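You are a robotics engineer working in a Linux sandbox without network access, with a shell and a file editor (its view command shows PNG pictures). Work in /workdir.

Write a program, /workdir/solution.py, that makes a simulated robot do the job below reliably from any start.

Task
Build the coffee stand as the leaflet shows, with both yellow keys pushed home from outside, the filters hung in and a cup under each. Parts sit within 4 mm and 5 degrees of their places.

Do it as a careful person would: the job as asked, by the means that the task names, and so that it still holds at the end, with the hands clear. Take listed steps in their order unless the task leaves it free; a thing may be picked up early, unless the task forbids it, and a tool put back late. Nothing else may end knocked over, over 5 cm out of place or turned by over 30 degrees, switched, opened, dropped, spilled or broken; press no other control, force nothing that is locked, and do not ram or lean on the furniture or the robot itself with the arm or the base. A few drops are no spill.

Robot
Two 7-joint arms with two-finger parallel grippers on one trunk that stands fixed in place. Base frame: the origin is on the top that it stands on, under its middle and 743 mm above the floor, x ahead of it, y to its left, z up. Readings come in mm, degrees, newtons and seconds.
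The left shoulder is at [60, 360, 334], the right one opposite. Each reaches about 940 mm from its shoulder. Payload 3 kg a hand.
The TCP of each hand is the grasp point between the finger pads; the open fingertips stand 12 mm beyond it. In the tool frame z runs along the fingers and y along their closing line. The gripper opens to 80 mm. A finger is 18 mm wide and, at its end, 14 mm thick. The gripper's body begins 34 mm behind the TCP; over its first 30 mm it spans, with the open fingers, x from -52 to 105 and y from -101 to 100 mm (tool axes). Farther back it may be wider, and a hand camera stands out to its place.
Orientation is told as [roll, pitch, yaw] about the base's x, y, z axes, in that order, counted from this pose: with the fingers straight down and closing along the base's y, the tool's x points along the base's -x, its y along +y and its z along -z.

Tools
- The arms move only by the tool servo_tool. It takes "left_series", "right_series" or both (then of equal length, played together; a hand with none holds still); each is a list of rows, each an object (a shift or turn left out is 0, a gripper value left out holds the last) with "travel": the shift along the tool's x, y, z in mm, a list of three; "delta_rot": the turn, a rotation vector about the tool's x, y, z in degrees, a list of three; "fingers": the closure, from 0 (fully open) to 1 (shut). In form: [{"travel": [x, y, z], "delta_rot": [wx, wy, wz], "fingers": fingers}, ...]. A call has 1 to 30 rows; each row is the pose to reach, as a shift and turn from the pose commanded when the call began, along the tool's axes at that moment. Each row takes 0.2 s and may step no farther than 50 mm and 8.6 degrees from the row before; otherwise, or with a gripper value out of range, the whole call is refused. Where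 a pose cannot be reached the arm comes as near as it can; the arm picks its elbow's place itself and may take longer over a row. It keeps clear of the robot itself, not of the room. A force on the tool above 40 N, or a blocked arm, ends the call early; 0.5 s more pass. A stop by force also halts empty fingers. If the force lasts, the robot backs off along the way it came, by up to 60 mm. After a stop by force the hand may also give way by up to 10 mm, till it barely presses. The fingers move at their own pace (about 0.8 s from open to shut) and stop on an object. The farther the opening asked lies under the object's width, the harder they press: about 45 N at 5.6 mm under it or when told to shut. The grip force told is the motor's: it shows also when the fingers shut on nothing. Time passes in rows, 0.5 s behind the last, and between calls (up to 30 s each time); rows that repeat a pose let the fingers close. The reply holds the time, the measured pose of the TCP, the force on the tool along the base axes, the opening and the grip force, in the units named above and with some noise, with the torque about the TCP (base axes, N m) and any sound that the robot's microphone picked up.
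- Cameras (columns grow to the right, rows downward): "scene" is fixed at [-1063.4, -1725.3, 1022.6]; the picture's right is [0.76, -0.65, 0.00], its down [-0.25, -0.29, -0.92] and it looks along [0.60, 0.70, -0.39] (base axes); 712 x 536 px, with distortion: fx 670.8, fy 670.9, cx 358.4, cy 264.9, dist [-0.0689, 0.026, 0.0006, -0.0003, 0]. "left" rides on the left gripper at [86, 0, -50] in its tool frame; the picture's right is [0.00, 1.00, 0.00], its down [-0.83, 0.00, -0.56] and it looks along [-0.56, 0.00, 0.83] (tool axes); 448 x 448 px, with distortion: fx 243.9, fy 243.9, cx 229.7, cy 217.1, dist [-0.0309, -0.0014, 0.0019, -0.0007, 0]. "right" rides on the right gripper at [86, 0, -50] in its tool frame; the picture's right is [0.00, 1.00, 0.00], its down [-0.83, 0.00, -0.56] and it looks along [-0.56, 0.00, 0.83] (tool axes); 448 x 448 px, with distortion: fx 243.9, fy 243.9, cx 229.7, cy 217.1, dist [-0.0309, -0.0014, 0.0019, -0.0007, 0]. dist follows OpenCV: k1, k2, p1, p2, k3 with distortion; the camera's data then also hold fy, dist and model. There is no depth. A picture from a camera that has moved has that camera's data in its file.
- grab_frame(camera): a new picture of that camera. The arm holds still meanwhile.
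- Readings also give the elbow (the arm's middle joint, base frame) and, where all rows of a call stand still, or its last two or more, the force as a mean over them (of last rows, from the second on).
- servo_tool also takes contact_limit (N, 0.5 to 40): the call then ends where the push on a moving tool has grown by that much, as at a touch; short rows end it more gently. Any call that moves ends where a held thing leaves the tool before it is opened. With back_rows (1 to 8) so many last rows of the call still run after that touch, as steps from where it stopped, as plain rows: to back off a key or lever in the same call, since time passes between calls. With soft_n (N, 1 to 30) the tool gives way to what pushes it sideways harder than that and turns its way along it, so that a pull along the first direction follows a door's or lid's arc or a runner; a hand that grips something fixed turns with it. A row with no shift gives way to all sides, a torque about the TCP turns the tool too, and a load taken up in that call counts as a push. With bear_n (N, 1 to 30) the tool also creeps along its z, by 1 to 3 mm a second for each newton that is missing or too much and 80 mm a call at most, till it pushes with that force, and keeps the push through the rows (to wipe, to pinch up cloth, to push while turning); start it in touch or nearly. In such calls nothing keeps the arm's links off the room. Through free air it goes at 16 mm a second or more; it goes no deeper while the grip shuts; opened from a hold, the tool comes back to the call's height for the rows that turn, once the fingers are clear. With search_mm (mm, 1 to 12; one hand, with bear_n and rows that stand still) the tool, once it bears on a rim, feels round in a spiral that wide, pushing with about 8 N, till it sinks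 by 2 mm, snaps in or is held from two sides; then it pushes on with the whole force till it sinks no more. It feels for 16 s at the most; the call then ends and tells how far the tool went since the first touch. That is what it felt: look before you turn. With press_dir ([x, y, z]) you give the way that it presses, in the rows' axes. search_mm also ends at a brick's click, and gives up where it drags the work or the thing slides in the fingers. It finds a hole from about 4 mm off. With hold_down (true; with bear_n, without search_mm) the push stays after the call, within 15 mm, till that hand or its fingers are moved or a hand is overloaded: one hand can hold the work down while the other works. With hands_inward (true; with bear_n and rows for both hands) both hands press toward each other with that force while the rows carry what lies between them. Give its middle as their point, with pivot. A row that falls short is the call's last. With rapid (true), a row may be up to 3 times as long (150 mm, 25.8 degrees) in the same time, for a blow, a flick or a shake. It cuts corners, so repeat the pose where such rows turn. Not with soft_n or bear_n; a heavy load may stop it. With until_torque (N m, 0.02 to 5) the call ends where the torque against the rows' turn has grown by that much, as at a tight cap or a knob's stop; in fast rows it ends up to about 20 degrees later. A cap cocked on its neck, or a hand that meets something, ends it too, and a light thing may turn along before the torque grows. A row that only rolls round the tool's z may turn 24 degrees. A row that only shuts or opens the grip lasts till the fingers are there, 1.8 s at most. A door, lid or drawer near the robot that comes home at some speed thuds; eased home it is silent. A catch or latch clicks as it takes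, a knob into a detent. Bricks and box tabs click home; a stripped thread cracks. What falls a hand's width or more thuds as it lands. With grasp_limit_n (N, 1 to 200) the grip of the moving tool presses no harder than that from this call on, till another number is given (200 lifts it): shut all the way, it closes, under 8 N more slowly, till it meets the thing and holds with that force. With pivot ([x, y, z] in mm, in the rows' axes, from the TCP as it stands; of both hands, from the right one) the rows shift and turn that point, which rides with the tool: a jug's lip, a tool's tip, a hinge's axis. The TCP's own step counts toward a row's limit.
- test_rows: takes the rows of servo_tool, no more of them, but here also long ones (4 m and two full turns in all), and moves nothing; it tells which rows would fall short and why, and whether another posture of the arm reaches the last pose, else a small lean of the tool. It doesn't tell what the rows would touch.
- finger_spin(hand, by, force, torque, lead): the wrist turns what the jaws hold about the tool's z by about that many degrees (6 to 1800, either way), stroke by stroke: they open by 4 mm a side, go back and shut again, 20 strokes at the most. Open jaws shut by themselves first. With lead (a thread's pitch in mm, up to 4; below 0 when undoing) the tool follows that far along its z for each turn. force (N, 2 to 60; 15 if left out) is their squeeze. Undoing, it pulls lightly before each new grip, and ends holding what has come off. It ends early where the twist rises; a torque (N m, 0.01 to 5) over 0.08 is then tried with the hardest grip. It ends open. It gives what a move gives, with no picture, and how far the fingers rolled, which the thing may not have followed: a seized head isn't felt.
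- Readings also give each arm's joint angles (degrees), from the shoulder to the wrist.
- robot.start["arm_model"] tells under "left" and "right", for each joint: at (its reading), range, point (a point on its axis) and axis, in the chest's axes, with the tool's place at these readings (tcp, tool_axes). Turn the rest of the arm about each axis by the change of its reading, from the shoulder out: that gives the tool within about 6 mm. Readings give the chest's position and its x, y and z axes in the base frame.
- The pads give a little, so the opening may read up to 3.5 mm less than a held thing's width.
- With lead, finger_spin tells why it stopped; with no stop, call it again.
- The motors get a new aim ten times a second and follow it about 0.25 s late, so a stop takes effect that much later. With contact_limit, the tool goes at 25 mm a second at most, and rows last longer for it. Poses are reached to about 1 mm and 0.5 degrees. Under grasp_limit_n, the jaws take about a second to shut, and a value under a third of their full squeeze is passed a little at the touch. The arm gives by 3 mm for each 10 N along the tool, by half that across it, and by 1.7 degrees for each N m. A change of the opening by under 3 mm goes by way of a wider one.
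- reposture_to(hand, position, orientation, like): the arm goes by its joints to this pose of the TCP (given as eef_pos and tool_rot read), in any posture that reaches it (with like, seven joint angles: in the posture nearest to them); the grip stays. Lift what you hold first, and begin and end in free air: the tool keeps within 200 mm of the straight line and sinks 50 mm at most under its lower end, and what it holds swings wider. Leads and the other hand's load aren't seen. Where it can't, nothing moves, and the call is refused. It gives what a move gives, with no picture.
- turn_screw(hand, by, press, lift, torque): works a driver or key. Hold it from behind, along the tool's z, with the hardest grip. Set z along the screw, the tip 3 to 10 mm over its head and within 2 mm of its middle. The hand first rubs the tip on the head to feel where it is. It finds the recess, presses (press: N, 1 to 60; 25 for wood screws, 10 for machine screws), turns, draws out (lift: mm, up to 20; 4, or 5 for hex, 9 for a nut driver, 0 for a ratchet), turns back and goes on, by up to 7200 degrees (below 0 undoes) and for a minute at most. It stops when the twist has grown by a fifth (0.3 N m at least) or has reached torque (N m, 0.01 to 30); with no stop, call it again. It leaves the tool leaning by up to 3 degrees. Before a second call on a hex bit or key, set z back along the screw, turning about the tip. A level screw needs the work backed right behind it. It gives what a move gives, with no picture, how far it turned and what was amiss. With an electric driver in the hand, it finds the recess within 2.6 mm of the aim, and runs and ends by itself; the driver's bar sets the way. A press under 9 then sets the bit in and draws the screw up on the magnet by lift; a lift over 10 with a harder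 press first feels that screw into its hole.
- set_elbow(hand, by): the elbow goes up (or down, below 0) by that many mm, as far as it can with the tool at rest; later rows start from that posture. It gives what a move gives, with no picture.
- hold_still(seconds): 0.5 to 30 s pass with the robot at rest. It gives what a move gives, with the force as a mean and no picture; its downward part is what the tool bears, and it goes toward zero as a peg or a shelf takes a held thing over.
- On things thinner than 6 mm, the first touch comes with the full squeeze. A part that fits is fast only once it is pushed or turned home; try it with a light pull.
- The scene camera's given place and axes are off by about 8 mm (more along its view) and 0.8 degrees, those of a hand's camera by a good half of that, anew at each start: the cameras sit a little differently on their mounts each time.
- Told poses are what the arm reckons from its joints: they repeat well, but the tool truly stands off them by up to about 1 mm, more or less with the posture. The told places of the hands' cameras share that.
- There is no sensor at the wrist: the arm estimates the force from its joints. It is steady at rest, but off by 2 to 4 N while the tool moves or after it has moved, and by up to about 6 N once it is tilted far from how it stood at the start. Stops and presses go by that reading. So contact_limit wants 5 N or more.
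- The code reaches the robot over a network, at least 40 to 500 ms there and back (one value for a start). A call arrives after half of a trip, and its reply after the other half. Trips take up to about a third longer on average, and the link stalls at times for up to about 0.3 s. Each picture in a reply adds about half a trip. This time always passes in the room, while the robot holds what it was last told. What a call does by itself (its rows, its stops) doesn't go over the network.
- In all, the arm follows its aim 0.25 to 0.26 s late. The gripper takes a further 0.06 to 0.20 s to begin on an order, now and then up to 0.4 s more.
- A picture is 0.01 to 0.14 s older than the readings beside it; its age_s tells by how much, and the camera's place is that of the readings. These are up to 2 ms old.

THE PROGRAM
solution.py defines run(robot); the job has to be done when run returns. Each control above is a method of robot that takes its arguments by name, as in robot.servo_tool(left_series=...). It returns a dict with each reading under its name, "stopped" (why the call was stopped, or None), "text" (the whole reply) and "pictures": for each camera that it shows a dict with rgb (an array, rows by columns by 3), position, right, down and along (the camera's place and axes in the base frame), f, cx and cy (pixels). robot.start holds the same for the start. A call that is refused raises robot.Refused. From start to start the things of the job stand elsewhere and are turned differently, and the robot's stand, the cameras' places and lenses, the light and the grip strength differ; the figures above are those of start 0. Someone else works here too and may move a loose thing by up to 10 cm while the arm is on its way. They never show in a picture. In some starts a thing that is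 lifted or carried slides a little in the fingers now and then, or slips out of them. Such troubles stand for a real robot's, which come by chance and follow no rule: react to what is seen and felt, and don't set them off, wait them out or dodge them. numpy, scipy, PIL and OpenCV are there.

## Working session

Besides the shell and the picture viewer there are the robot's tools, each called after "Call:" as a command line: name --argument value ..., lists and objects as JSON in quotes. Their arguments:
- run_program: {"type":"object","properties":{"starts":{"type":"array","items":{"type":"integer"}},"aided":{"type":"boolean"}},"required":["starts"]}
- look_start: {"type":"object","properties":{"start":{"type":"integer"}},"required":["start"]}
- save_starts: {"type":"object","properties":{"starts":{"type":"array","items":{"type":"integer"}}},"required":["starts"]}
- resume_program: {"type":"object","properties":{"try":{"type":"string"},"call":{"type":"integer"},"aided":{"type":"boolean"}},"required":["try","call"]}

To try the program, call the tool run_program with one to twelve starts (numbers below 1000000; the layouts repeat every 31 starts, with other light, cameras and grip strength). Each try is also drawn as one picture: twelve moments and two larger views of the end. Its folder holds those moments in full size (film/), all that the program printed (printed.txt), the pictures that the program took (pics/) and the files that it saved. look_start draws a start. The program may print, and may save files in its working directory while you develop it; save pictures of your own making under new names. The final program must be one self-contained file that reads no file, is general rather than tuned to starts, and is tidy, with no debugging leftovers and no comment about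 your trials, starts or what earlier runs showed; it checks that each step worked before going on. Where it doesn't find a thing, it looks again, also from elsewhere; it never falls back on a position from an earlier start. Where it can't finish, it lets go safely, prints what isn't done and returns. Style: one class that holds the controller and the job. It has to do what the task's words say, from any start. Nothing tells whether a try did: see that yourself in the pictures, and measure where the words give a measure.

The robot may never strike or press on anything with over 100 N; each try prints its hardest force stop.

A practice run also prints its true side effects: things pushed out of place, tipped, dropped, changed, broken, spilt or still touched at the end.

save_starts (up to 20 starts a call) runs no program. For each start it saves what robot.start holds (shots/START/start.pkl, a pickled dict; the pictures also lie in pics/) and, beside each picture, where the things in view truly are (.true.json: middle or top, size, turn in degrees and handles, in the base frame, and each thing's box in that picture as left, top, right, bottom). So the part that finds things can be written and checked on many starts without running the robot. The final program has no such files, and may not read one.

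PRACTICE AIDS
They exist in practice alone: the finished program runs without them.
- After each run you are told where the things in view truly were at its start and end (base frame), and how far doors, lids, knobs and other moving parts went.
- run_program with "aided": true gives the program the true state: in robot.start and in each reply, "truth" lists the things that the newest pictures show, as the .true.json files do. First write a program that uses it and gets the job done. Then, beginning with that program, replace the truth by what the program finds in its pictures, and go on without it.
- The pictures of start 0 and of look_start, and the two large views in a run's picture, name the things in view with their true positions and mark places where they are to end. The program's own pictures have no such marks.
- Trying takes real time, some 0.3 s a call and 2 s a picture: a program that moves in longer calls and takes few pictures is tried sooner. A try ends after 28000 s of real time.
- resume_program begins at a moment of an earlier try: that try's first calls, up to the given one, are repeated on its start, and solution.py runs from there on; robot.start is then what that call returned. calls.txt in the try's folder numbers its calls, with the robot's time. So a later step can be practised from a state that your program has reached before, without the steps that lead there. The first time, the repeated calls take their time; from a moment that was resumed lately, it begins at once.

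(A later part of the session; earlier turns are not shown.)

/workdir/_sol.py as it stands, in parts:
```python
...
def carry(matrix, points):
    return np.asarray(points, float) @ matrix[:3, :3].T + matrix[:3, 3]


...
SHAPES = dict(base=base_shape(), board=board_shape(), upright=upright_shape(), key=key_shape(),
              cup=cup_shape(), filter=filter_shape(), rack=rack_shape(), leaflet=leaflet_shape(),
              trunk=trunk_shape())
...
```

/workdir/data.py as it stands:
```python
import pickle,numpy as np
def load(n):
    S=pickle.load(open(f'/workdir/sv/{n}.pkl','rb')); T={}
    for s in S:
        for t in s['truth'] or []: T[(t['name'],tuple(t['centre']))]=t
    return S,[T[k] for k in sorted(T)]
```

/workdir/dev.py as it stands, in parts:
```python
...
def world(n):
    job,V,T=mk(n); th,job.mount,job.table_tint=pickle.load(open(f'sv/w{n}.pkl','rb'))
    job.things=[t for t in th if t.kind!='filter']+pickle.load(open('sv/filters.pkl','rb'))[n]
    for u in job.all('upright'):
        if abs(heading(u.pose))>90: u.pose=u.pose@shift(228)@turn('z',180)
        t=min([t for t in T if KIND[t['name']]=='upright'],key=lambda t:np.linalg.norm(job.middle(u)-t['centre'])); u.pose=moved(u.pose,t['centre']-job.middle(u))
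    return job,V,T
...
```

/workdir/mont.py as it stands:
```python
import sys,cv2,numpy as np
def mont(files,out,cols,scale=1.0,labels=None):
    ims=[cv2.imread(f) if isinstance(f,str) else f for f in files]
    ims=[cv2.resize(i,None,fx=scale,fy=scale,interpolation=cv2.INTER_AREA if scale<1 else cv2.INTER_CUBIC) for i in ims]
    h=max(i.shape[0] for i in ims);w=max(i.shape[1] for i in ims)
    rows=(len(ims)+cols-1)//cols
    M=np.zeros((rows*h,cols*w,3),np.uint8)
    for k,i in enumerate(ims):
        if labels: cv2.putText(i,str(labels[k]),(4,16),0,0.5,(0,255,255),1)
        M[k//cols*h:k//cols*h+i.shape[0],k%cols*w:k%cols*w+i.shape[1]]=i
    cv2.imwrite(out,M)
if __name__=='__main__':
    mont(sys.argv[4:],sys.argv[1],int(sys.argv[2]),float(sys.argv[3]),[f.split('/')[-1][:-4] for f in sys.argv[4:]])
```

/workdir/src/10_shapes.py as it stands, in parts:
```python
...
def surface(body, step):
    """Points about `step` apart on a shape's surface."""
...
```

```bash
cd /workdir && cat src/40_find.py src/50_arm.py src/60_plan.py
```

```text
    # ------------------------------------------------------------------ finding the things

    @staticmethod
    def tint(view):
        """Each pixel's redness, blueness and brightness, as logarithms."""
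        logs = np.log(cv2.GaussianBlur(view.rgb.astype(np.float32), (0, 0), 1) + 4)
        return np.dstack([logs[..., 0] - logs[..., 1], logs[..., 2] - logs[..., 1], logs[..., 1]])

    def learn_table(self, hand, views):
        """Notes how the table looks to a camera, which tells the camera's colour cast."""
        top = lattice(np.arange(130, 560, 10), np.arange(-650, 400, 10), [0])
        spots = [self.project(view, top) for view in views]
        self.table_tint[hand] = np.median(np.vstack(
            [self.sample(self.tint(v), s[self.in_picture(v, s)]) for v, s in zip(views, spots)]), axis=0)

    def colour(self, view, name):
        """How much each pixel has the named colour, from 0 to 1."""
        if view.colours is None:
            red, blue, light = np.moveaxis(self.tint(view) - self.table_tint[view.hand], 2, 0)
            glare = ramp(view.rgb[..., :2].min(2).astype(np.float32), 215, 245)
            yellow = ramp(-blue + 0.25 * glare, 0.35, 0.5) * ramp(red + 0.15 * glare, -0.1, -0.02)
            wood = ramp(red + 0.6 * blue, 0.06, 0.16)
            view.colours = dict(
                wood=wood, yellow=yellow * ramp(light, -0.6, -0.3) * (1 - wood),
                tan=ramp(red - blue, 0.14, 0.26) * (1 - wood) * (1 - yellow),
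                white=ramp(blue - red, 0.06, 0.14) * ramp(light, -0.8, -0.4) * ramp(red, -0.3, -0.2),
                green=ramp(-red, 0.18, 0.3) * ramp(-blue, -0.15, -0.05),
                plain=ramp(-np.hypot(red, blue), -0.18, -0.12))
        return view.colours[name]

    def colour_at(self, name, points, views, steepness=4):
        """That colour's share at points of the room, over the views, and how well they are seen."""
        total, weight = np.zeros(len(points)), np.zeros(len(points))
        for view in views:
            spots = self.project(view, points)
            seen = np.flatnonzero(self.in_picture(view, spots))
            steep = unit(self.camera(view)[:3, 3] - points[seen])[:, 2] ** steepness + 0.02
            total[seen] += steep * self.sample(self.colour(view, name), spots[seen])
            weight[seen] += steep
        return total / np.maximum(weight, 1e-6), weight

    def flat_guesses(self, kind, views, area, level=0.0):
        """Poses in an area at which a level thing's outline best matches its colour from above."""
        looks, body, cell = LOOKS[kind], SHAPES[kind], 3.0
        middle = (body.low + body.high) / 2 * [1, 1, 0]
        radius = int(np.linalg.norm(body.high[:2] - middle[:2]) / cell) + 7
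        xs, ys = (np.arange(low - radius * cell, high + radius * cell, cell) for low, high in area)
        share, _ = self.colour_at(looks.colour, lattice(xs, ys, [level + looks.top]), views)
        chart = share.reshape(len(xs), len(ys)).astype(np.float32)
        if looks.colour == 'white':     # the robot is white too
            chart[xs < 135] = 0
        steps = np.arange(-radius, radius + 1) * cell
        depth = shape_distance(body, lattice(steps, steps, [looks.top - 1 - looks.rest]) + middle)
        inside, outside = (depth < 0) & (depth > -looks.band), (depth > 3) & (depth < 3 + looks.band)
        pattern = (inside / inside.sum() - outside / outside.sum()).reshape(len(steps), -1).astype(np.float32)
        scores = np.array([cv2.matchTemplate(chart, cv2.warpAffine(
            pattern, cv2.getRotationMatrix2D((radius, radius), float(yaw), 1), pattern.shape), cv2.TM_CCORR)
            for yaw in looks.yaws])
        best, apart = scores.max(0), max(10, int(min(body.high[:2] - middle[:2]) / cell))
        for _ in range(12):
            i, j = np.unravel_index(np.argmax(best), best.shape)
            if best[i, j] < 0.12:
                break
            yield (shift(xs[i + radius], ys[j + radius], level + looks.rest)
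                   @ turn('z', looks.yaws[np.argmax(scores[:, i, j])]) @ pose(-middle))
            best[max(i - apart, 0):i + apart + 1, max(j - apart, 0):j + apart + 1] = 0

    def spots(self, name, views, area):
        """Places over an area at which several views show a small patch of the named colour."""
        patches, rays = [], []
        for view in views:
            mask = (self.colour(view, name) > 0.5).astype(np.uint8)
            _, labels, stats, centres = cv2.connectedComponentsWithStats(mask)
            small = (stats[:, 4] >= 12) & (stats[:, 4] < 5000) & self.in_picture(view, np.nan_to_num(centres))
            for i in np.flatnonzero(small):
                left, top, width, height, size = stats[i]
                small[i] = mask[max(top - 12, 0):top + height + 12, max(left - 12, 0):left + width + 12].sum() < 2 * size
            patch = small[labels].astype(np.float32)
            patches.append(0.6 * cv2.GaussianBlur(patch, (0, 0), 1.5) + 0.8 * cv2.GaussianBlur(patch, (0, 0), 5))
            if small.any():
                rays += [(self.camera(view)[:3, 3], ray) for ray in self.rays(view, centres[small]) if ray[2] < -0.3]
        if not rays:
            return []
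        heights = np.arange(2, 250, 2.0)
        points = np.vstack([eye + np.outer((heights - eye[2]) / ray[2], ray) for eye, ray in rays])
        support, doubt = np.zeros(len(points)), np.zeros(len(points))
        for view, patch in zip(views, patches):
            pixels = self.project(view, points)
            seen, value = self.in_picture(view, pixels), self.sample(patch, pixels)
            support, doubt = support + seen * value, doubt + seen * (1 - value)
        within = np.all([(points[:, i] > low) & (points[:, i] < high) for i, (low, high) in enumerate(area)], axis=0)
        score = np.where(within & (support > 1.25), support - 0.25 * doubt, -np.inf).reshape(len(rays), -1)
        eyes, ways = np.array(rays).transpose(1, 0, 2)
        across = np.eye(3) - ways[:, :, None] * ways[:, None]
        places = []
        while len(places) < 7 and score.max() > -1:
            ray, step = np.unravel_index(np.argmax(score), score.shape)
            place = points[ray * len(heights) + step]
            for reach in (12, 6, 4, 4):
                misses = (across @ (eyes - place)[..., None])[..., 0]
                weight = 1 / (1 + (np.linalg.norm(misses, axis=1) / reach) ** 4)
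                place = place + np.linalg.solve(np.tensordot(weight, across, 1) + 0.01 * np.eye(3), weight @ misses)
            score[ray], score[np.linalg.norm(misses, axis=1) < 14] = -np.inf, -np.inf
            if all(np.linalg.norm(place - other) > 15 for other in places):
                places.append(place)
        return places

    def colour_rating(self, name, poses, inside, outside, views):
        """How well each pose puts some points on a colour and others off it."""
        poses = np.array(poses)
        points = np.r_[inside, outside] @ poses[:, :3, :3].transpose(0, 2, 1) + poses[:, None, :3, 3]
        share = self.colour_at(name, points.reshape(-1, 3), views, 0)[0].reshape(len(poses), -1)
        return share[:, :len(inside)].mean(1) - share[:, len(inside):].mean(1)

    def edge_rating(self, kind, poses, views):
        """How well each pose puts a shape's edges near edges in the views."""
        ratings = np.zeros(len(poses))
        for view, (i, placed) in itertools.product(views, enumerate(poses)):
            seen_at = inverse(self.camera(view)) @ placed
            points, directions = (part[::8] for part in outline(SHAPES[kind], inverse(seen_at)[:3, 3]))
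            local = carry(seen_at, points)
            seen = self.in_picture(view, self.pixels(view, local))
            if seen.any():
                error, strength, _ = self.match_edges(view, local[seen], directions[seen] @ seen_at[:3, :3].T, 3)
                ratings[i] += (strength * np.exp(-(error / 2) ** 2) - 0.25).sum()
        return ratings

    def key_guesses(self, place, views):
        """Poses of a key near a yellow spot, standing or lying on what is there."""
        level = min((0, 14, BASE_TOP, 100, BOARD_TOP), key=lambda top: abs(place[2] - 11 - top))
        probes = lattice(np.arange(-27, 42, 4), np.arange(-14, 15, 4), np.arange(2, 29, 4))
        depth = shape_distance(SHAPES['key'], probes)
        guesses = []
        for rest in KEY_RESTS:
            poses = [shift(place[0] + x, place[1] + y, level) @ spin @ rest
                     for spin in (turn('z', yaw) for yaw in range(0, 360, 15))
                     for x, y in lattice(*[(-8, -4, 0, 4, 8)] * 2)]
            ratings = self.colour_rating('yellow', poses, probes[depth < -1][::2],
                                         probes[(depth > 4) & (depth < 7)][::5], views)
            if ratings.max() > 0.2:
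                guesses.append(poses[np.argmax(ratings)])
        return guesses

    def filter_guesses(self, place, views):
        """Poses of a filter whose grip is at a green spot."""
        inside, outside = lattice(np.arange(-21, 22, 7), [-4.5, 4.5], [-4.5, 4.5]), lattice([-33, 33], [0], [0])
        poses = [pose(place) @ turn('yz', rise, yaw) for rise in range(-80, 81, 16) for yaw in range(0, 180, 12)]
        chance = np.random.default_rng(0)
        for spread in (6, 4, 2, 1, 0):
            ratings = self.colour_rating('green', poses, inside, outside, views)
            grip = poses[np.argmax(ratings)]
            poses = [grip] + [grip @ twist(step) for step in chance.normal(0, spread, (150, 6)) * [1.5, .6, .6, 0, .04, .04]]
        if ratings.max() < 0.3:
            return []
        poses = [grip @ turn('xz', roll, end) @ shift(-np.mean(GRIP_X), 0, -GRIP_Z)
                 for end in (0, 180) for roll in range(0, 360, 10)]
        poses = [p for p in poses if carry(p, np.r_[ring(0, 40, 3), [(0, 0, -85)]])[:, 2].min() > -18
                 and (p[2, 2] > -0.5 or p[2, 3] < 60)]
        ratings, guesses = self.edge_rating('filter', poses, views), []
        for i in np.argsort(-ratings):
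            if len(guesses) < 3 and all(gap(poses[i], other)[1] > 15 for other in guesses):
                guesses.append(poses[i])
        return guesses

    def best_views(self, point, views, count=5):
        """The views that show a point from nearest and steepest."""
        seeing = [v for v in views if self.in_picture(v, self.project(v, point[None]))[0]]
        offsets = [self.camera(v)[:3, 3] - point for v in seeing]
        return [seeing[i] for i in np.argsort([o @ o / max(o[2], 1) for o in offsets])[:count]]

    def guesses(self, kind, views, area):
        """Yields, for each place where such a thing may be, the views of it and its likely poses."""
        if kind in ('key', 'filter'):
            for place in self.spots(LOOKS[kind].colour, views, area):
                near = self.best_views(place, views)
                yield near, (self.key_guesses if kind == 'key' else self.filter_guesses)(place, near)
            return
        for guess in self.flat_guesses(kind, views, area):
            near, poses = self.best_views(self.middle(Record(kind=kind, pose=guess)), views), [guess]
            if kind == 'upright':
                poses.append(guess @ shift(228) @ turn('z', 180))
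            elif kind == 'leaflet':
                poses.append(guess @ shift(200) @ turn('z', 180))
            elif kind == 'cup':
                cup = Record(kind=kind, pose=guess)
                self.snap(cup, near, FLAT * (np.arange(6) < 3), 8)
                poses = [cup.pose @ turn('z', yaw) for yaw in range(0, 360, 8)]
                poses = [poses[i] for i in np.argsort(-self.edge_rating(kind, poses, near))[:2]]
            yield near, poses

    @staticmethod
    def middle(thing):
        body = SHAPES[thing.kind]
        return carry(thing.pose, (body.low + body.high) / 2)

    def overlaps(self, thing, others):
        """Whether a thing would stand inside one of the others, or is one of them seen again."""
        edges = carry(thing.pose, SHAPES[thing.kind].points[::6])
        edges += 2 * unit(self.middle(thing) - edges) - [0, 0, 1]
        return ((distance_to(others, edges, 5) < -0.5).mean() > 0.2 or edges[:, 2].min() < -15
                or any(np.linalg.norm(self.middle(t) - self.middle(thing)) < 18
                       for t in others if t.kind == thing.kind))

    def detect(self, kind, views, wanted, area=TABLE):
        """Up to so many things of a kind that the views show and that aren't known yet, best first."""
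        found = []
        for near, poses in self.guesses(kind, views, area):
            tries = [t for t in (Record(kind=kind, pose=p) for p in poses) if not self.overlaps(t, self.things + found)]
            for thing in tries:
                self.refit(thing, near, LOOKS[kind].freedom)
            if self.chatty: print('   ', kind, [(self.middle(t).round(), round(heading(t.pose)), round(float(t.match), 2), int(t.seen)) for t in tries])  #DEV
            tries = [t for t in tries if t.match > LOOKS[kind].least and not self.overlaps(t, self.things + found)]
            found += sorted(tries, key=lambda t: -t.match)[:1]
            if sum(t.match > LOOKS[kind].least + 0.2 for t in found) >= wanted:
                break
        return sorted(found, key=lambda t: -t.match)[:wanted]

    def missing(self, kind):
        return LOOKS[kind].count - sum(thing.kind == kind for thing in self.things)

    def take_stock(self, views):
        """Calibrates the cameras on the first views, and finds the things in them."""
        for hand in HANDS:
            own = [view for view in views if view.hand == hand]
            self.find_pads(hand, own)
            self.learn_table(hand, own)
        for kind in LOOKS:
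            self.things += self.detect(kind, views, self.missing(kind))
            if kind == 'rack':
                self.fit(self.things[1:], views, reaches=(6, 4, 3, 2, 2, 2), calibrate=True)

    # ------------------------------------------------------------- the arms' reach and room

    def arm_model(self, hand):
        model = self.state['arm_model'][hand]
        chest = pose(self.state['chest position'], np.transpose(self.state['chest axes']))
        axes = unit(np.array(model['axis']) @ chest[:3, :3].T)
        tool = chest @ pose(model['tcp'], Rotation.from_matrix(np.transpose(model['tool_axes'])).as_matrix())
        return Record(at=np.radians(model['at']), limits=np.radians(model['range']).T, tool=tool, axes=axes,
                      points=carry(chest, model['point']), cross=np.cross(np.eye(3), axes[:, None]))

    def joints(self, hand):
        return np.radians(self.state[hand + '_joint angles'])

    def forward(self, hand, angles):
        """For each row of joint angles: the tool's pose, and each joint's place and axis."""
        arm, angles = self.arms[hand], np.atleast_2d(angles)
        spin, origin, points, axes = np.tile(np.eye(3), (len(angles), 1, 1)), 0, [], []
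        for change, point, axis, cross in zip((angles - arm.at).T[..., None, None], arm.points, arm.axes, arm.cross):
< truncated lines 251-260 >
...he targets, sought from the given ones, and which targets they reach."""
        low, high = self.arms[hand].limits + np.radians([[4], [-4]])
        for remaining in range(rounds, 0, -1):
            tools, points, axes = self.forward(hand, angles)
            spin = Rotation.from_matrix(targets[:, :3, :3] @ tools[:, :3, :3].transpose(0, 2, 1)).as_rotvec()
            error = np.c_[(targets - tools)[:, :3, 3] / 300, spin][..., None]
            columns = np.concatenate([np.cross(axes, tools[:, None, :3, 3] - points) / 300, axes], 2)
            rows = columns.transpose(0, 2, 1)
            away = np.maximum(low + 0.4 - angles, 0) - np.maximum(angles - high + 0.4, 0)
            drift = (pull * (remaining > 6) * ((REST - angles) * EASE + 4 * away))[..., None]
            step = (drift + columns @ np.linalg.solve(rows @ columns + 1e-3 * np.eye(6), error - rows @ drift))[..., 0]
            angles = np.clip(angles + step / np.maximum(np.abs(step).max(1, keepdims=True) / 0.4, 1), low, high)
        return angles, np.linalg.norm(error, axis=(1, 2)) < 0.002

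    def strain(self, hand, angles):
        """How awkward postures are: far from rest, near the joints' ends, or stretched out."""
        low, high = self.arms[hand].limits
        room = np.minimum(angles - low, high - angles)
        return ((EASE * (angles - REST) ** 2).sum(-1) / 4 + 2 * (ramp(room, 0.4, 0) ** 2).sum(-1)
                + 3 * ramp(angles[..., 3], 0.95, 0.45))

    def postures(self, hand, targets):
        """For each target a few ways to reach it, the easiest first, and how awkward each is."""
        targets, shoulder = np.array(targets), self.arms[hand].points[0]
        seeds = np.tile(POSTURE_SEEDS, (len(targets), 1, 1))
        x, y, _ = (targets[:, :3, 3] - 150 * targets[:, :3, 2] - shoulder).T
        seeds[..., 0] += self.arms[hand].axes[0, 2] * np.arctan2(y, x)[:, None]
        angles, reached = self.solve(hand, targets.repeat(len(POSTURE_SEEDS), axis=0), seeds.reshape(-1, 7))
        costs = np.where(reached, self.strain(hand, angles), np.inf).reshape(len(targets), -1)
        order = np.argsort(costs, axis=1)
        return (np.take_along_axis(angles.reshape(seeds.shape), order[..., None], 1),
                np.take_along_axis(costs, order, 1))

    def arm_balls(self, hand, angles):
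        """For each posture: the tool's pose, and balls (x, y, z, radius) that cover the arm."""
        tools, points, axes = self.forward(hand, angles)
        shoulder, upper, elbow, wrist = (points[:, i] for i in (1, 2, 3, 4))
        lower = elbow + (wrist - elbow) - axes[:, 4] * ((wrist - elbow) * axes[:, 4]).sum(1, keepdims=True)
        balls = [(shoulder + s * 60 * axes[:, 1], 68) for s in SIDES]
        balls += [(shoulder + t * (upper - shoulder), 64) for t in (0.3, 0.5, 0.7, 0.9)]
        balls += [(elbow + s * 50 * axes[:, 3], 66) for s in SIDES]
        balls += [(lower + t * (wrist - lower), 60) for t in (0.1, 0.3, 0.45)]
        balls += [(lower + t * (wrist - lower) + 75 * axes[:, 5], 42) for t in (0.55, 0.7, 0.85)]
        balls += [(wrist + d * axes[:, 5], 55) for d in (-20, 30, 78)]
        return tools, np.stack([np.c_[centre, np.full(len(centre), radius)] for centre, radius in balls], 1)

    def whole_arm(self, hand, angles):
        """Balls that cover an arm with its hand in one posture."""
        tools, balls = self.arm_balls(hand, angles)
        cover = np.array([(0, -65, -65, 60), (0, 0, -65, 60), (0, 65, -65, 60), (90, 0, -70, 35), (0, 0, -10, 55),
                          (-25, 25, -140, 65), (0, 0, -200, 55), (0, 0, -255, 50)])
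        return np.r_[balls[0], np.c_[carry(tools[0], cover[:, :3]), cover[:, 3]]]

    @staticmethod
    def room(balls, things, reach=40, floor=0):
        """For each row of balls, the least gap between them and the things or the table."""
        points, radii = balls[..., :3].reshape(-1, 3), balls[..., 3].ravel()
        gaps = np.minimum(distance_to(things, points, radii + reach), points[:, 2] - floor) - radii
        return gaps.reshape(len(balls), -1).min(1)

    @staticmethod
    def spread(poses, balls):
        """The balls of a body, once for each of its poses."""
        poses = np.array(poses)
        points = balls[:, :3] @ poses[:, :3, :3].transpose(0, 2, 1) + poses[:, None, :3, 3]
        radii = balls[:, 3] if balls.shape[1] > 3 else np.zeros(len(balls))
        return np.concatenate([points, np.broadcast_to(radii[:, None], (*points.shape[:2], 1))], 2)

    def arm_room(self, hand, angles, things, other=None):
        """For each posture, the least gap between the arm and the things, the robot or the table."""
        tools, balls = self.arm_balls(hand, angles)
        partner = HANDS[hand == 'left']
        other = self.whole_arm(partner, self.joints(partner) if other is None else other)
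        outer = np.concatenate([balls[:, 8:], self.spread(tools, hand_balls(80)[::12])], 1)

        def gaps(first, second):
            apart = np.linalg.norm(first[:, :, None, :3] - second[:, None, :, :3], axis=3)
            return (apart - first[:, :, None, 3] - second[:, None, :, 3]).min((1, 2))
        return np.min([self.room(balls[:, 6:], things), gaps(np.concatenate([balls, outer], 1), other[None]) - 25,
                       gaps(outer[:, 6:], balls[:, :5]) - 5, self.room(outer, things[:1]) - 8], axis=0)

    def path_room(self, hand, start, end, opening):
        """The room along a turn of the joints, evenly, from one posture to another."""
        angles = np.linspace(start, end, int(np.abs(end - start).max() / 0.035) + 2)
        tools, held = self.forward(hand, angles)[0], self.held[hand]
        things = self.besides(held)
        rooms = [self.arm_room(hand, angles, things), self.room(self.spread(tools, hand_balls(opening)), things)]
        if held:
            load = self.spread(tools @ held.in_hand, load_points(held.kind))
            upper = self.arm_balls(hand, angles)[1][:, :8]
            apart = np.linalg.norm(load[:, ::7, None, :3] - upper[:, None, :, :3], axis=3) - upper[:, None, :, 3]
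            rooms += [self.room(load, things), apart.min((1, 2))]
        return np.min(rooms, axis=0), tools[:, :3, 3]

    def route(self, hand, start, goal, opening):
        """Postures that lead from one to another with room to spare, or None."""
        ends = [self.path_room(hand, q, q, opening)[0][0] for q in (start, goal)]

        def clear(first, second):
            rooms, places = self.path_room(hand, first, second, opening)
            need = np.full(len(rooms), 25.0)
            for angles, room, place in ((first, ends[0], places[0]), (second, ends[1], places[-1])):
                if angles is start or angles is goal:
                    need = np.minimum(need, room - 2 + 0.12 * np.linalg.norm(places - place, axis=1))
            return (rooms >= need).all() and places[:, 2].max() < 750

        if clear(start, goal):
            return [goal]
        tools = self.forward(hand, [start, goal])[0]
        layers = []
        for angles, tool in zip((start, goal), tools):
            offsets = [(0, 0, rise) for rise in (70, 140, 220, 320)]
            offsets += list(self.chance.normal((0, 0, 170), 100, (14, 3)))
            found, reached = self.solve(hand, np.array([moved(tool, o) for o in offsets]),
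                                        np.tile(angles, (len(offsets), 1)), pull=0, rounds=15)
            ways = (q for q in found[reached] if (clear(start, q) if angles is start else clear(q, goal)))
            layers.append(list(itertools.islice(ways, 4)))
        options = [[q] for q in layers[0] + layers[1]] + [list(pair) for pair in itertools.product(*layers)]
        for _ in range(30):
            between = (start + goal) / 2 + self.chance.normal(0, 0.45, 7)
            between[[1, 3]] = self.chance.normal((-0.2, 1.6), 0.3)
            options += [[a, np.clip(between, *self.arms[hand].limits + [[0.1], [-0.1]]), b]
                        for a, b in itertools.product(layers[0][-1:], layers[1][-1:])]
        for option in options:
            if all(clear(a, b) for a, b in zip([start] + option, option + [goal])):
                return option + [goal]
        return None

    # ------------------------------------------------------------------- planning a move

    def hand_room(self, tools, opening, things, floor=0):
        """The room that the hand has at each pose; a coarse look first spares most of the work."""
        balls = hand_balls(opening)
        rooms = self.room(self.spread(tools, balls[::9]), things, 15, floor)
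        close = np.flatnonzero(rooms > 0)
        if len(close):
            rooms[close] = self.room(self.spread(np.array(tools)[close], balls), things, 15, floor)
        return rooms

    def stroke_room(self, tools, ways, opening, things):
        """The hand's least room on the straight ways that lead to the poses from the given offsets."""
        tools, rooms = np.array(tools), np.full(len(tools), 15.0)
        for share in (0, 0.15, 0.35, 0.65, 1):
            alive = np.flatnonzero(rooms > 0)
            if len(alive):
                poses = tools[alive]
                poses[:, :3, 3] += share * np.broadcast_to(ways, (len(tools), 3))[alive]
                rooms[alive] = np.minimum(rooms[alive], self.hand_room(poses, opening, things))
        return rooms

    def open_grasps(self, thing, things):
        """The grasps that the hand can come in to, each with a cost for how tight it is."""
        found, others = [], [t for t in things if t is not thing]
        grasps = [g for g in GRASPS[thing.kind](thing.pose[2, :3]) if (thing.pose @ g.pose)[2, 2] < -0.55]
        for opening, group in itertools.groupby(sorted(grasps, key=lambda g: g.opening), lambda g: g.opening):
            group = list(group)
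            tools = np.array([thing.pose @ g.pose for g in group])
            back = -HOVER * tools[:, :3, 2]
            own = self.stroke_room(tools, back, opening, [thing])
            rooms = np.minimum(self.stroke_room(tools, back, opening, others),
                               self.stroke_room(tools, (0, 0, HOVER), opening, others))
            raised = self.hand_room(tools, opening, others, floor=-20)
            found += [(g, g.cost + 1.5 * ramp(spare, 12, 1)) for g, room, mine, spare in zip(group, rooms, own, raised)
                      if min(room, mine) > 0.5 and spare > 1.5]
        return sorted(found, key=lambda pair: pair[1])

    def stroke(self, hand, angles, tools, things):
        """The postures at a row of tool poses, going on from one posture, or None if that is awkward."""
        tools = np.array(tools)
        found, reached = self.solve(hand, tools, np.tile(angles, (len(tools), 1)), pull=0, rounds=12)
        low, high = self.arms[hand].limits
        if (reached.all() and np.abs(found - angles).max() < 0.9 and np.minimum(found - low, high - found).min() > 0.12
                and self.arm_room(hand, found, things, PARKED).min() > 4):
            return found
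        return None

    def plans(self, thing, goals, things=None):
        """Yields ways to take a thing up and set it down at one of the goals, the best first.

        A goal has a `pose` for the thing, a `cost`, and the `way` to that pose as offsets from it.
        """
        things = self.things if things is None else things
        others = [t for t in things if t is not thing]
        grasps = self.open_grasps(thing, things)
        grasps = grasps[:30] + grasps[30::max(len(grasps) // 30, 1)]
        if not grasps:
            return
        picks = {hand: self.postures(hand, [thing.pose @ g.pose for g, _ in grasps]) for hand in HANDS}
        pairs = []
        for goal, (i, (g, cost)) in itertools.product(goals, enumerate(grasps)):
            tool = goal.pose @ g.pose
            if tool[2, 2] < 0.3 and min(picks[hand][1][i, 0] for hand in HANDS) < np.inf:
                pairs.append((cost + goal.cost + 0.5 * (1 + tool[2, 2]), i, goal, tool))
        pairs = sorted(pairs, key=lambda pair: pair[0])[:500]
        rooms = np.array([self.room(self.spread([tool], hand_balls(grasps[i][0].opening)[::9]), others, 15)[0]
                          for _, i, _, tool in pairs])
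        pairs = [pair for pair, room in zip(pairs, rooms) if room > 0.5][:200]
        if not pairs:
            return
        places = {hand: self.postures(hand, [pair[3] for pair in pairs]) for hand in HANDS}
        options = [(cost + picks[hand][1][i, 0] + places[hand][1][k, 0] + self.failures[hand, thing.kind], hand, k)
                   for hand in HANDS for k, (cost, i, _, _) in enumerate(pairs)]
        for cost, hand, k in sorted(options)[:80]:
            _, i, goal, tool = pairs[k]
            g = grasps[i][0]
            if cost == np.inf:
                return
            ways = [*goal.way, -HOVER * tool[:3, 2]]
            if self.stroke_room([tool] * len(ways), ways, g.opening, others).min() < 0.5:
                continue
            start = thing.pose @ g.pose
            strokes = ([start @ shift(z=-HOVER), start, shift(z=HOVER) @ start], [moved(tool, w) for w in ways] + [tool])
            taking, setting = (next((found for q, c in zip(table[hand][0][row], table[hand][1][row]) if c < np.inf
                                     and (found := self.stroke(hand, q, tools, others)) is not None), None)
                               for table, row, tools in zip((picks, places), (i, k), strokes))
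            if taking is not None and setting is not None:
                yield Record(hand=hand, thing=thing, grasp=g, goal=goal, cost=cost, taking=taking[0], setting=setting[0])

    def stand(self):
        """The base's pose, turned so that its y axis points to the front, where the handles go."""
        base = self.all('base')[0].pose
        return base if base[:3, 1] @ self.front > 0 else base @ turn('z', 180)

    def all(self, kind):
        return [thing for thing in self.things if thing.kind == kind]

    def seats(self, kind, side):
        """Where a thing of a kind may sit in the stand, on one side of its middle."""
        up, out = np.array([0, 0, 1.0]), side * self.stand()[:3, 0]
        if kind == 'upright':
            places = [shift(side * MORTISE_X, 0, BASE_TOP - TENON) @ turn('yz', -90, yaw) for yaw in (0, 180)]
            way = [70 * up, (TENON + 12) * up]
        elif kind == 'board':
            places, way = [shift(z=SHOULDER_Z) @ turn('z', yaw) for yaw in (0, 180)], [85 * up, 50 * up]
        elif kind == 'key':
            places = [turn('z', 90 - 90 * side) @ shift(MORTISE_X + 7, 0, BOARD_TOP) @ turn('z', 180)]
            way = [42 * out + 50 * up, 42 * out]
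        else:
            places = [shift(side * SEAT_X, 0, SEAT_Z if kind == 'cup' else BOARD_TOP) @ turn('z', 90)]
            way = [70 * up, 15 * up] if kind == 'cup' else [135 * up, 95 * up]
        return [Record(pose=self.stand() @ place, place=place, way=way, cost=0.0, side=side) for place in places]
```

View /workdir/start0/pics/000_scene.png

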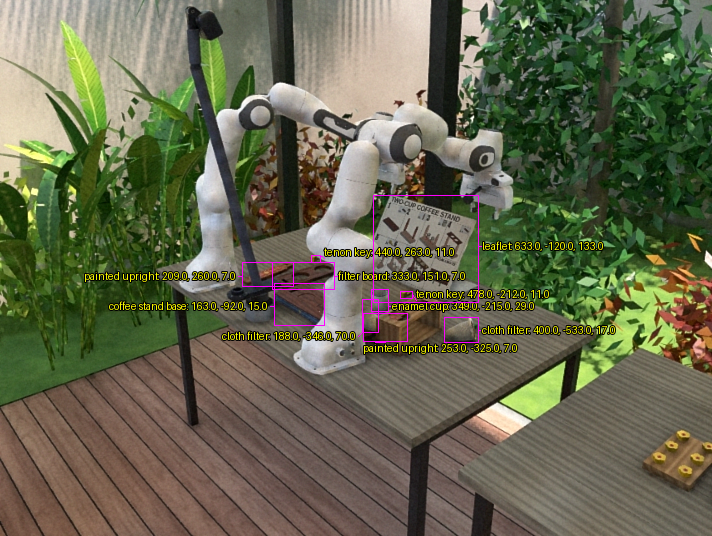

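```bash
cd /workdir && cat dev.py build.py t11.py par.sh lib0.py solution.py; sed -n 18,32p src/50_arm.py; ls runs v pics | head -60
```

```text
import build,pickle,time,sys
open('/workdir/_sol.py','w').write(build.source())
import _sol
from _sol import *
from data import load
from mont import mont
np.set_printoptions(precision=2,suppress=True,linewidth=200)
KIND={'cloth filter':'filter','coffee stand base':'base','enamel cup':'cup','filter board':'board','filter drying rack':'rack','leaflet':'leaflet','painted upright':'upright','tenon key':'key'}
def mk(n,extra=()):
    S,T=load(n); job=CoffeeStand(Record(start=S[0]['start'])); V=[]
    for s in list(S)+list(extra):
        job.state=s['st']; V.append(job.make_view(s['cam'],s['pic']))
    return job,V,T
def true_thing(t):
    k=KIND[t['name']]; P=pose([*t['centre'][:2],0])@turn('z',t['yaw'])
    if k=='rack': P=P@turn('z',90)
    if k=='key': P=P@turn('z',180)@shift(-7)
    if k=='cup': P=P@shift(-11.5)
    if k=='upright': P=P@shift(-114,0,7)
    if k=='leaflet': P=P@turn('z',90)@shift(-78)
    return Record(kind=k,pose=P)
def overlay(job,view,things,scale=2,crop=None,gain=None,flip=True):
    im=view.rgb[...,::-1].astype(float); im=np.clip(im*(gain or 110/np.median(im)),0,255).astype(np.uint8)
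    x0=y0=0
    if crop is not None:
        c=job.project(view,np.array([crop[0]],float))[0]; r=crop[1]; x0,y0=int(c[0]-r),int(c[1]-r)
        im=cv2.warpAffine(im,np.float32([[1,0,-x0],[0,1,-y0]]),(2*r,2*r))
    im=cv2.resize(im,None,fx=scale,fy=scale,interpolation=cv2.INTER_CUBIC)
    for t in things:
        if t.kind=='trunk': continue
        p,d=job.visible_edges(t,view,[o for o in job.things if o is not t])
        if len(p):
            for u in (job.project(view,carry(t.pose,p))-[x0,y0]+.5)*scale-.5:
                cv2.circle(im,(int(u[0]*16),int(u[1]*16)),14,(255,0,255) if t.kind!='upright' else (255,255,0),-1,cv2.LINE_AA,4)
    return np.ascontiguousarray(im[::-1,::-1]) if flip else im
def calib(job,V,T):
    for h in HANDS: job.find_pads(h,[v for v in V if v.hand==h][:6])
    th=[true_thing(t) for t in T]; job.things+=[t for t in th if t.kind not in('filter','upright')]
    bb=[t for t in th if t.kind in('base','board')]
    job.fit(bb,V,reaches=(6,5,4,3,2,2,2),calibrate=True); return th,bb
def dm(job,h):
    D=inverse(MOUNT)@job.mount[h]; return np.r_[D[:3,3],np.degrees(Rotation.from_matrix(D[:3,:3]).as_rotvec())]
def true_c(t):
    return np.array(t['centre'])
def my_c(job,t):
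    c={'filter':(32,0,-35),'leaflet':(96,0,133),'cup':(11.5,0,29)}.get(t.kind)
    return job.middle(t) if c is None else carry(t.pose,c)
def compare(job,T,full=False):
    out=[]
    for t in T:
        k=KIND[t['name']]; c=[x for x in job.things if x.kind==k]
        if not c: out.append(k+':MISSING'); continue
        b=min(c,key=lambda x:np.linalg.norm(my_c(job,x)-t['centre'])); e=np.linalg.norm(my_c(job,b)-t['centre'])
        dy=heading(b.pose)-t['yaw']+{'key':180,'rack':90,'leaflet':-90}.get(k,0); m=180 if k in('base','board','rack') else 360
        dy=(dy+m/2)%m-m/2
        if k=='upright': dy=0 if abs(heading(b.pose))<70 else 180
        if k=='filter': dy=np.degrees(np.arccos(b.pose[2,2]))-t['tilt']
        bad=e>5 or abs(dy)>5
        if bad or full: out.append('%s%s %.1f/%.0f/%.2f'%('!!' if bad else '',k[:2],e,dy,b.match))
    return ' '.join(out)
def world(n):
    job,V,T=mk(n); th,job.mount,job.table_tint=pickle.load(open(f'sv/w{n}.pkl','rb'))
    job.things=[t for t in th if t.kind!='filter']+pickle.load(open('sv/filters.pkl','rb'))[n]
    for u in job.all('upright'):
        if abs(heading(u.pose))>90: u.pose=u.pose@shift(228)@turn('z',180)
        t=min([t for t in T if KIND[t['name']]=='upright'],key=lambda t:np.linalg.norm(job.middle(u)-t['centre'])); u.pose=moved(u.pose,t['centre']-job.middle(u))
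    return job,V,T
def desc(p):
    if p is None: return 'NONE'
    a=p.thing.pose@p.grasp.pose; b=p.goal.pose@p.grasp.pose
    return '%s%.1f x%d t%d/%d'%(p.hand[0],p.cost,p.grasp.pose[0,3],np.degrees(np.arccos(min(1,-a[2,2]))),np.degrees(np.arccos(min(1,-b[2,2]))))
import glob,sys,re
def source(dev=True,skip=()):
    t=''.join(open(f).read() for f in sorted(glob.glob('/workdir/src/*.py')) if not any(s in f for s in skip))
    if not dev: t=''.join(l for l in t.splitlines(True) if not l.rstrip().endswith('#DEV'))
    return t
if __name__=='__main__':
    mode=sys.argv[1] if len(sys.argv)>1 else 'dev'
    t=source(mode!='final')
    if mode!='final':
        t+='\n\n'+open('/workdir/devhook.py').read()
        if mode!='dev': t+='\n\n'+open(mode).read()
    compile(t,'solution.py','exec'); open('/workdir/solution.py','w').write(t)
from dev import *
for n in [int(a) for a in sys.argv[1:]]:
    job,V,T=world(n); t0=time.time(); o=[]
    if n==0: print([job.forward(h,PARKED)[0][0][:3,3] for h in HANDS])
    fs=job.all('filter'); job.things=job.besides(*fs)
    for kind in ('upright','cup','board','key','filter'):
        sides=[-1,1] if kind!='board' else [1]
        if kind=='filter': job.things+=fs
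        for t in sorted(job.all(kind),key=lambda t:-t.pose[1,3]):
            goals=[g for s in sides for g in job.seats(kind,s)]
            p=next(job.plans(t,goals),None); d=desc(p)
            if kind=='filter':
                job.front=-job.front; d+=' or '+desc(next(job.plans(t,[g for s in sides for g in job.seats(kind,s)]),None)); job.front=-job.front
            if p is None: d+='(%d)'%len(job.open_grasps(t,job.things))
            o.append(kind[0].upper()+':'+d); g=p.goal if p else goals[0]; t.pose=g.pose; sides.remove(g.side)
    print(n,'%ds'%(time.time()-t0),' | '.join(o),flush=True)
export OMP_NUM_THREADS=1 OPENBLAS_NUM_THREADS=1; (python3 $1 $(seq 0 15) > v/o1.txt 2>&1 & sleep 2; python3 $1 $(seq 16 30) > v/o2.txt 2>&1; wait); cat v/o1.txt v/o2.txt
import numpy as np, pickle, time, os
from scipy.spatial.transform import Rotation as Rot
R0=np.diag([-1.,1.,-1.])
def rpy(r,p,y): return Rot.from_euler('xyz',[r,p,y],degrees=True).as_matrix()@R0
class X:
    def __init__(s,robot):
        s.r=robot; s.st=robot.start; s.shots=[]
    def pose(s,h): return np.array(s.st[h+'_eef_pos'],float), rpy(*s.st[h+'_tool_rot'])
    def rows(s,h,p,R,step=45,ast=8,f=None):
        p0,Ra=s.pose(h); d=Ra.T@(np.array(p,float)-p0); w=Rot.from_matrix(Ra.T@R).as_rotvec(degrees=True)
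        n=int(max(1,np.ceil(np.linalg.norm(d)/step),np.ceil(np.linalg.norm(w)/ast)))
        rows=[dict(travel=(d*k/n).tolist(),delta_rot=(w*k/n).tolist()) for k in range(1,n+1)]
        if f is not None:
            for r in rows: r['fingers']=f
        return rows
    def go(s,h,p,R,f=None,step=45,ast=8,**kw):
        rows=s.rows(h,p,R,step,ast,f)
        t=time.time()
        s.st=s.r.servo_tool(**{h+'_series':rows[:30]},**kw)
        q,Q=s.pose(h)
        print(h,'n',len(rows),'err',np.round(q-p,1),round(np.degrees(Rot.from_matrix(Q.T@R).magnitude()),2),s.st['stopped'],s.st[h+'_contact_force'],s.st[h+'_opening'],s.st[h+'_joint angles'],'t',s.st['t'],'pics',list(s.st.get('pictures',{})),round(time.time()-t,1))
        if len(rows)>30 and not s.st['stopped']: s.go(h,p,R,f,step,ast,**kw)
    def snap(s,h):
        r=s.r.grab_frame(camera=h)
        s.shots.append(dict(cam=h,pic=r['pictures'][h],st={k:v for k,v in s.st.items() if k not in('pictures',)},truth=r.get('truth')))
        return r
    def look(s,h,target,dist,R):
        al=R@np.array([-0.5625,0,0.8268]); c=np.array(target,float)-al*dist
        s.go(h,c-R@np.array([86,0,-50.]),R); return s.snap(h)
    def save(s): pickle.dump(s.shots,open('shots.pkl','wb'))
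import sys; sys.path.insert(0,'/workdir')
from kin import Arm
REST=np.radians([0,0,0,120,0,60,0])
def torpy(R): return Rot.from_matrix(R@R0).as_euler('xyz',degrees=True)
def rep(s,h,p,R):
    a=Arm(s.r.start,h); q0=np.radians(s.st[h+'_joint angles'])
    q,e=a.ik(np.array(p,float),R,np.array([q0,REST]),REST)
    q=q[np.argmin(e.round(0)*10+np.abs(q-q0).max(1))]
    t=time.time();t0=s.st['t']
    try:
        s.st=s.r.reposture_to(hand=h,position=list(map(float,p)),orientation=torpy(R).tolist(),like=np.degrees(q).tolist())
    except s.r.Refused as ex:
        print('refused',ex,np.degrees(q).round(),e);return False
    x,Q=s.pose(h)
    print('rep',h,'dq',np.degrees(np.abs(q-q0).max()).round(),'qerr',(s.st[h+'_joint angles']-np.degrees(q)).round(1),'err',(x-p).round(1),round(np.degrees(Rot.from_matrix(Q.T@R).magnitude()),2),'fk',(a.fk(np.radians(s.st[h+'_joint angles']))[0][0]-x).round(1),s.st['stopped'],'dt',round(s.st['t']-t0,1),round(time.time()-t,1))
    return True
X.rep=rep
def lookr(s,h,target,dist,R):
    al=R@np.array([-0.5625,0,0.8268]); c=np.array(target,float)-al*dist
    if s.rep(h,c-R@np.array([86,0,-50.]),R): return s.snap(h)
X.lookr=lookr
import numpy as np, pickle, time, os
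from scipy.spatial.transform import Rotation as Rot
R0=np.diag([-1.,1.,-1.])
def rpy(r,p,y): return Rot.from_euler('xyz',[r,p,y],degrees=True).as_matrix()@R0
class X:
    def __init__(s,robot):
        s.r=robot; s.st=robot.start; s.shots=[]
    def pose(s,h): return np.array(s.st[h+'_eef_pos'],float), rpy(*s.st[h+'_tool_rot'])
    def rows(s,h,p,R,step=45,ast=8,f=None):
        p0,Ra=s.pose(h); d=Ra.T@(np.array(p,float)-p0); w=Rot.from_matrix(Ra.T@R).as_rotvec(degrees=True)
        n=int(max(1,np.ceil(np.linalg.norm(d)/step),np.ceil(np.linalg.norm(w)/ast)))
        rows=[dict(travel=(d*k/n).tolist(),delta_rot=(w*k/n).tolist()) for k in range(1,n+1)]
        if f is not None:
            for r in rows: r['fingers']=f
        return rows
    def go(s,h,p,R,f=None,step=45,ast=8,**kw):
        rows=s.rows(h,p,R,step,ast,f)
        t=time.time()
        s.st=s.r.servo_tool(**{h+'_series':rows[:30]},**kw)
        q,Q=s.pose(h)
        print(h,'n',len(rows),'err',np.round(q-p,1),round(np.degrees(Rot.from_matrix(Q.T@R).magnitude()),2),s.st['stopped'],s.st[h+'_contact_force'],s.st[h+'_opening'],s.st[h+'_joint angles'],'t',s.st['t'],'pics',list(s.st.get('pictures',{})),round(time.time()-t,1))
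        if len(rows)>30 and not s.st['stopped']: s.go(h,p,R,f,step,ast,**kw)
    def snap(s,h):
        r=s.r.grab_frame(camera=h)
        s.shots.append(dict(cam=h,pic=r['pictures'][h],st={k:v for k,v in s.st.items() if k not in('pictures',)},truth=r.get('truth')))
        return r
    def look(s,h,target,dist,R):
        al=R@np.array([-0.5625,0,0.8268]); c=np.array(target,float)-al*dist
        s.go(h,c-R@np.array([86,0,-50.]),R); return s.snap(h)
    def save(s): pickle.dump(s.shots,open('shots.pkl','wb'))
import sys; sys.path.insert(0,'/workdir')
from kin import Arm
REST=np.radians([0,0,0,120,0,60,0])
def torpy(R): return Rot.from_matrix(R@R0).as_euler('xyz',degrees=True)
def rep(s,h,p,R):
    a=Arm(s.r.start,h); q0=np.radians(s.st[h+'_joint angles'])
    q,e=a.ik(np.array(p,float),R,np.array([q0,REST]),REST)
    q=q[np.argmin(e.round(0)*10+np.abs(q-q0).max(1))]
    t=time.time();t0=s.st['t']
    try:
        s.st=s.r.reposture_to(hand=h,position=list(map(float,p)),orientation=torpy(R).tolist(),like=np.degrees(q).tolist())
    except s.r.Refused as ex:
        print('refused',ex,np.degrees(q).round(),e);return False
    x,Q=s.pose(h)
    print('rep',h,'dq',np.degrees(np.abs(q-q0).max()).round(),'qerr',(s.st[h+'_joint angles']-np.degrees(q)).round(1),'err',(x-p).round(1),round(np.degrees(Rot.from_matrix(Q.T@R).magnitude()),2),'fk',(a.fk(np.radians(s.st[h+'_joint angles']))[0][0]-x).round(1),s.st['stopped'],'dt',round(s.st['t']-t0,1),round(time.time()-t,1))
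    return True
X.rep=rep
def lookr(s,h,target,dist,R):
    al=R@np.array([-0.5625,0,0.8268]); c=np.array(target,float)-al*dist
    if s.rep(h,c-R@np.array([86,0,-50.]),R): return s.snap(h)
X.lookr=lookr
def run(robot):
    sys.stdout=open('log.txt','w')
    x=X(robot)
    def view(h,c,pitch,yaw):
        R=rpy(0,pitch,yaw)
        if x.rep(h,np.array(c,float)-R@np.array([86,0,-50.]),R): x.snap(h)
    p,R=x.pose('right'); x.go('right',[p[0]-40,p[1],400],R)
    p,R=x.pose('left'); x.go('left',[p[0]-40,p[1],400],R)
    view('right',(330,-660,450),24,0)
    view('left',(330,60,450),24,0)
    view('left',(330,-30,400),15,70)
    view('left',(330,300,450),24,0)
    view('left',(300,220,400),0,-80)
    x.rep('left',[350,450,450],rpy(0,0,0))
    view('right',(330,-430,450),24,0)
    view('right',(300,-380,400),0,80)
    view('right',(330,-170,450),24,0)
    view('right',(300,-250,420),10,-80)
    view('right',(400,-430,420),0,0)
    x.shots[0]['start']={k:v for k,v in robot.start.items() if k!='pictures'}
    x.save()
    sys.stdout.flush()
        spin, origin, points, axes = np.tile(np.eye(3), (len(angles), 1, 1)), 0, [], []
        for change, point, axis, cross in zip((angles - arm.at).T[..., None, None], arm.points, arm.axes, arm.cross):
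            points.append(spin @ point + origin)
            axes.append(spin @ axis)
            spin = spin @ (np.eye(3) + np.sin(change) * cross + (1 - np.cos(change)) * (cross @ cross))
            origin = points[-1] - spin @ point
        tools = np.tile(np.eye(4), (len(angles), 1, 1))
        tools[:, :3, :3], tools[:, :3, 3] = spin @ arm.tool[:3, :3], spin @ arm.tool[:3, 3] + origin
        return tools, np.stack(points, 1), np.stack(axes, 1)

    def solve(self, hand, targets, angles, pull=0.15, rounds=45):
        """Joint angles for the targets, sought from the given ones, and which targets they reach."""
        low, high = self.arms[hand].limits + np.radians([[4], [-4]])
        for remaining in range(rounds, 0, -1):
            tools, points, axes = self.forward(hand, angles)
pics:

runs:
002_start1
004_start1
005_start1
006_start1
006_start2
006_start3
007_start0
007_start1
007_start10
007_start11
007_start2
007_start3
007_start4
007_start5
007_start6
007_start7
007_start8
007_start9
008_start12
008_start13
008_start14
008_start15
008_start16
008_start17
008_start18
008_start19
008_start20
008_start21
008_start22
008_start23
009_start24
009_start25
009_start26
009_start27
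009_start28
009_start29
009_start30

v:
a.png
f.pkl
m.png
m2.png
o1.txt
o2.txt
```

```bash
cd /workdir && cat > plan2d.py <<'E'
from dev import *
COL=dict(base=(60,60,160),board=(80,110,200),upright=(200,120,0),key=(0,200,255),cup=(255,0,255),filter=(0,150,0),rack=(0,100,140),leaflet=(120,120,120),trunk=(190,190,190))
def draw(things,label='',s=0.5,extra=None):
    W,H=int(1400*s),int(850*s); im=np.full((H,W,3),255,np.uint8)
    f=lambda p:np.c_[(560-p[:,1])*s,(800-p[:,0])*s].round().astype(int)
    for k in ('trunk','leaflet','base','board','upright','rack','cup','key','filter'):
        for t in things:
            if t.kind!=k: continue
            if k=='trunk':
                p=carry(t.pose,surface(SHAPES[k],30)); p=p[p[:,2]<130]
            elif k=='filter': p=carry(t.pose,surface(SHAPES[k],5))
            else: p=carry(t.pose,SHAPES[k].points[::2])
            u=f(p); ok=(u[:,0]>=0)&(u[:,0]<W)&(u[:,1]>=0)&(u[:,1]<H)
            im[u[ok,1],u[ok,0]]=COL[k]
            if k=='filter':
                u=f(carry(t.pose,[(60,0,8),(106,0,8)])); cv2.line(im,tuple(u[0].tolist()),tuple(u[1].tolist()),(0,90,0),4)
                cv2.putText(im,'%d'%carry(t.pose,(83,0,8))[2],tuple(u[1].tolist()),0,0.4,(0,0,255),1)
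    if extra is not None:
        u=f(extra); ok=(u[:,0]>=0)&(u[:,0]<W)&(u[:,1]>=0)&(u[:,1]<H); im[u[ok,1],u[ok,0]]=(0,0,0)
    cv2.putText(im,label,(5,20),0,0.7,(0,0,0),2); cv2.rectangle(im,(0,0),(W-1,H-1),(0,0,0))
    return im
if __name__=='__main__':
    ims=[draw(world(int(n))[0].things,n,0.45) for n in sys.argv[1:]]
    while len(ims)%3: ims.append(ims[0]*0+255)
    cv2.imwrite('v/m.png',np.vstack([np.hstack(ims[i:i+3]) for i in range(0,len(ims),3)]))
E
python3 plan2d.py $(seq 0 11) && cp v/m.png v/pl0.png && python3 plan2d.py $(seq 12 23) && cp v/m.png v/pl1.png && python3 plan2d.py $(seq 24 30) && cp v/m.png v/pl2.png; ls runs/004_start1/pics runs/005_start1/pics runs/002_start1/pics | head -50
```

```text
runs/002_start1/pics:
000_left.json
000_left.png
000_right.json
000_right.png
000_scene.json
000_scene.png

runs/004_start1/pics:
000_left.json
000_left.png
000_right.json
000_right.png
000_scene.json
000_scene.png
004_left.json
004_left.png
007_left.json
007_left.png
009_left.json
009_left.png
011_left.json
011_left.png
013_left.json
013_left.png
016_left.json
016_left.png
018_left.json
018_left.png
020_left.json
020_left.png
022_left.json
022_left.png
026_left.json
026_left.png
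028_left.json
028_left.png
031_left.json
031_left.png

runs/005_start1/pics:
000_left.json
000_left.png
000_right.json
000_right.png
000_scene.json
000_scene.png
006_right.json
006_right.png
008_right.json
```

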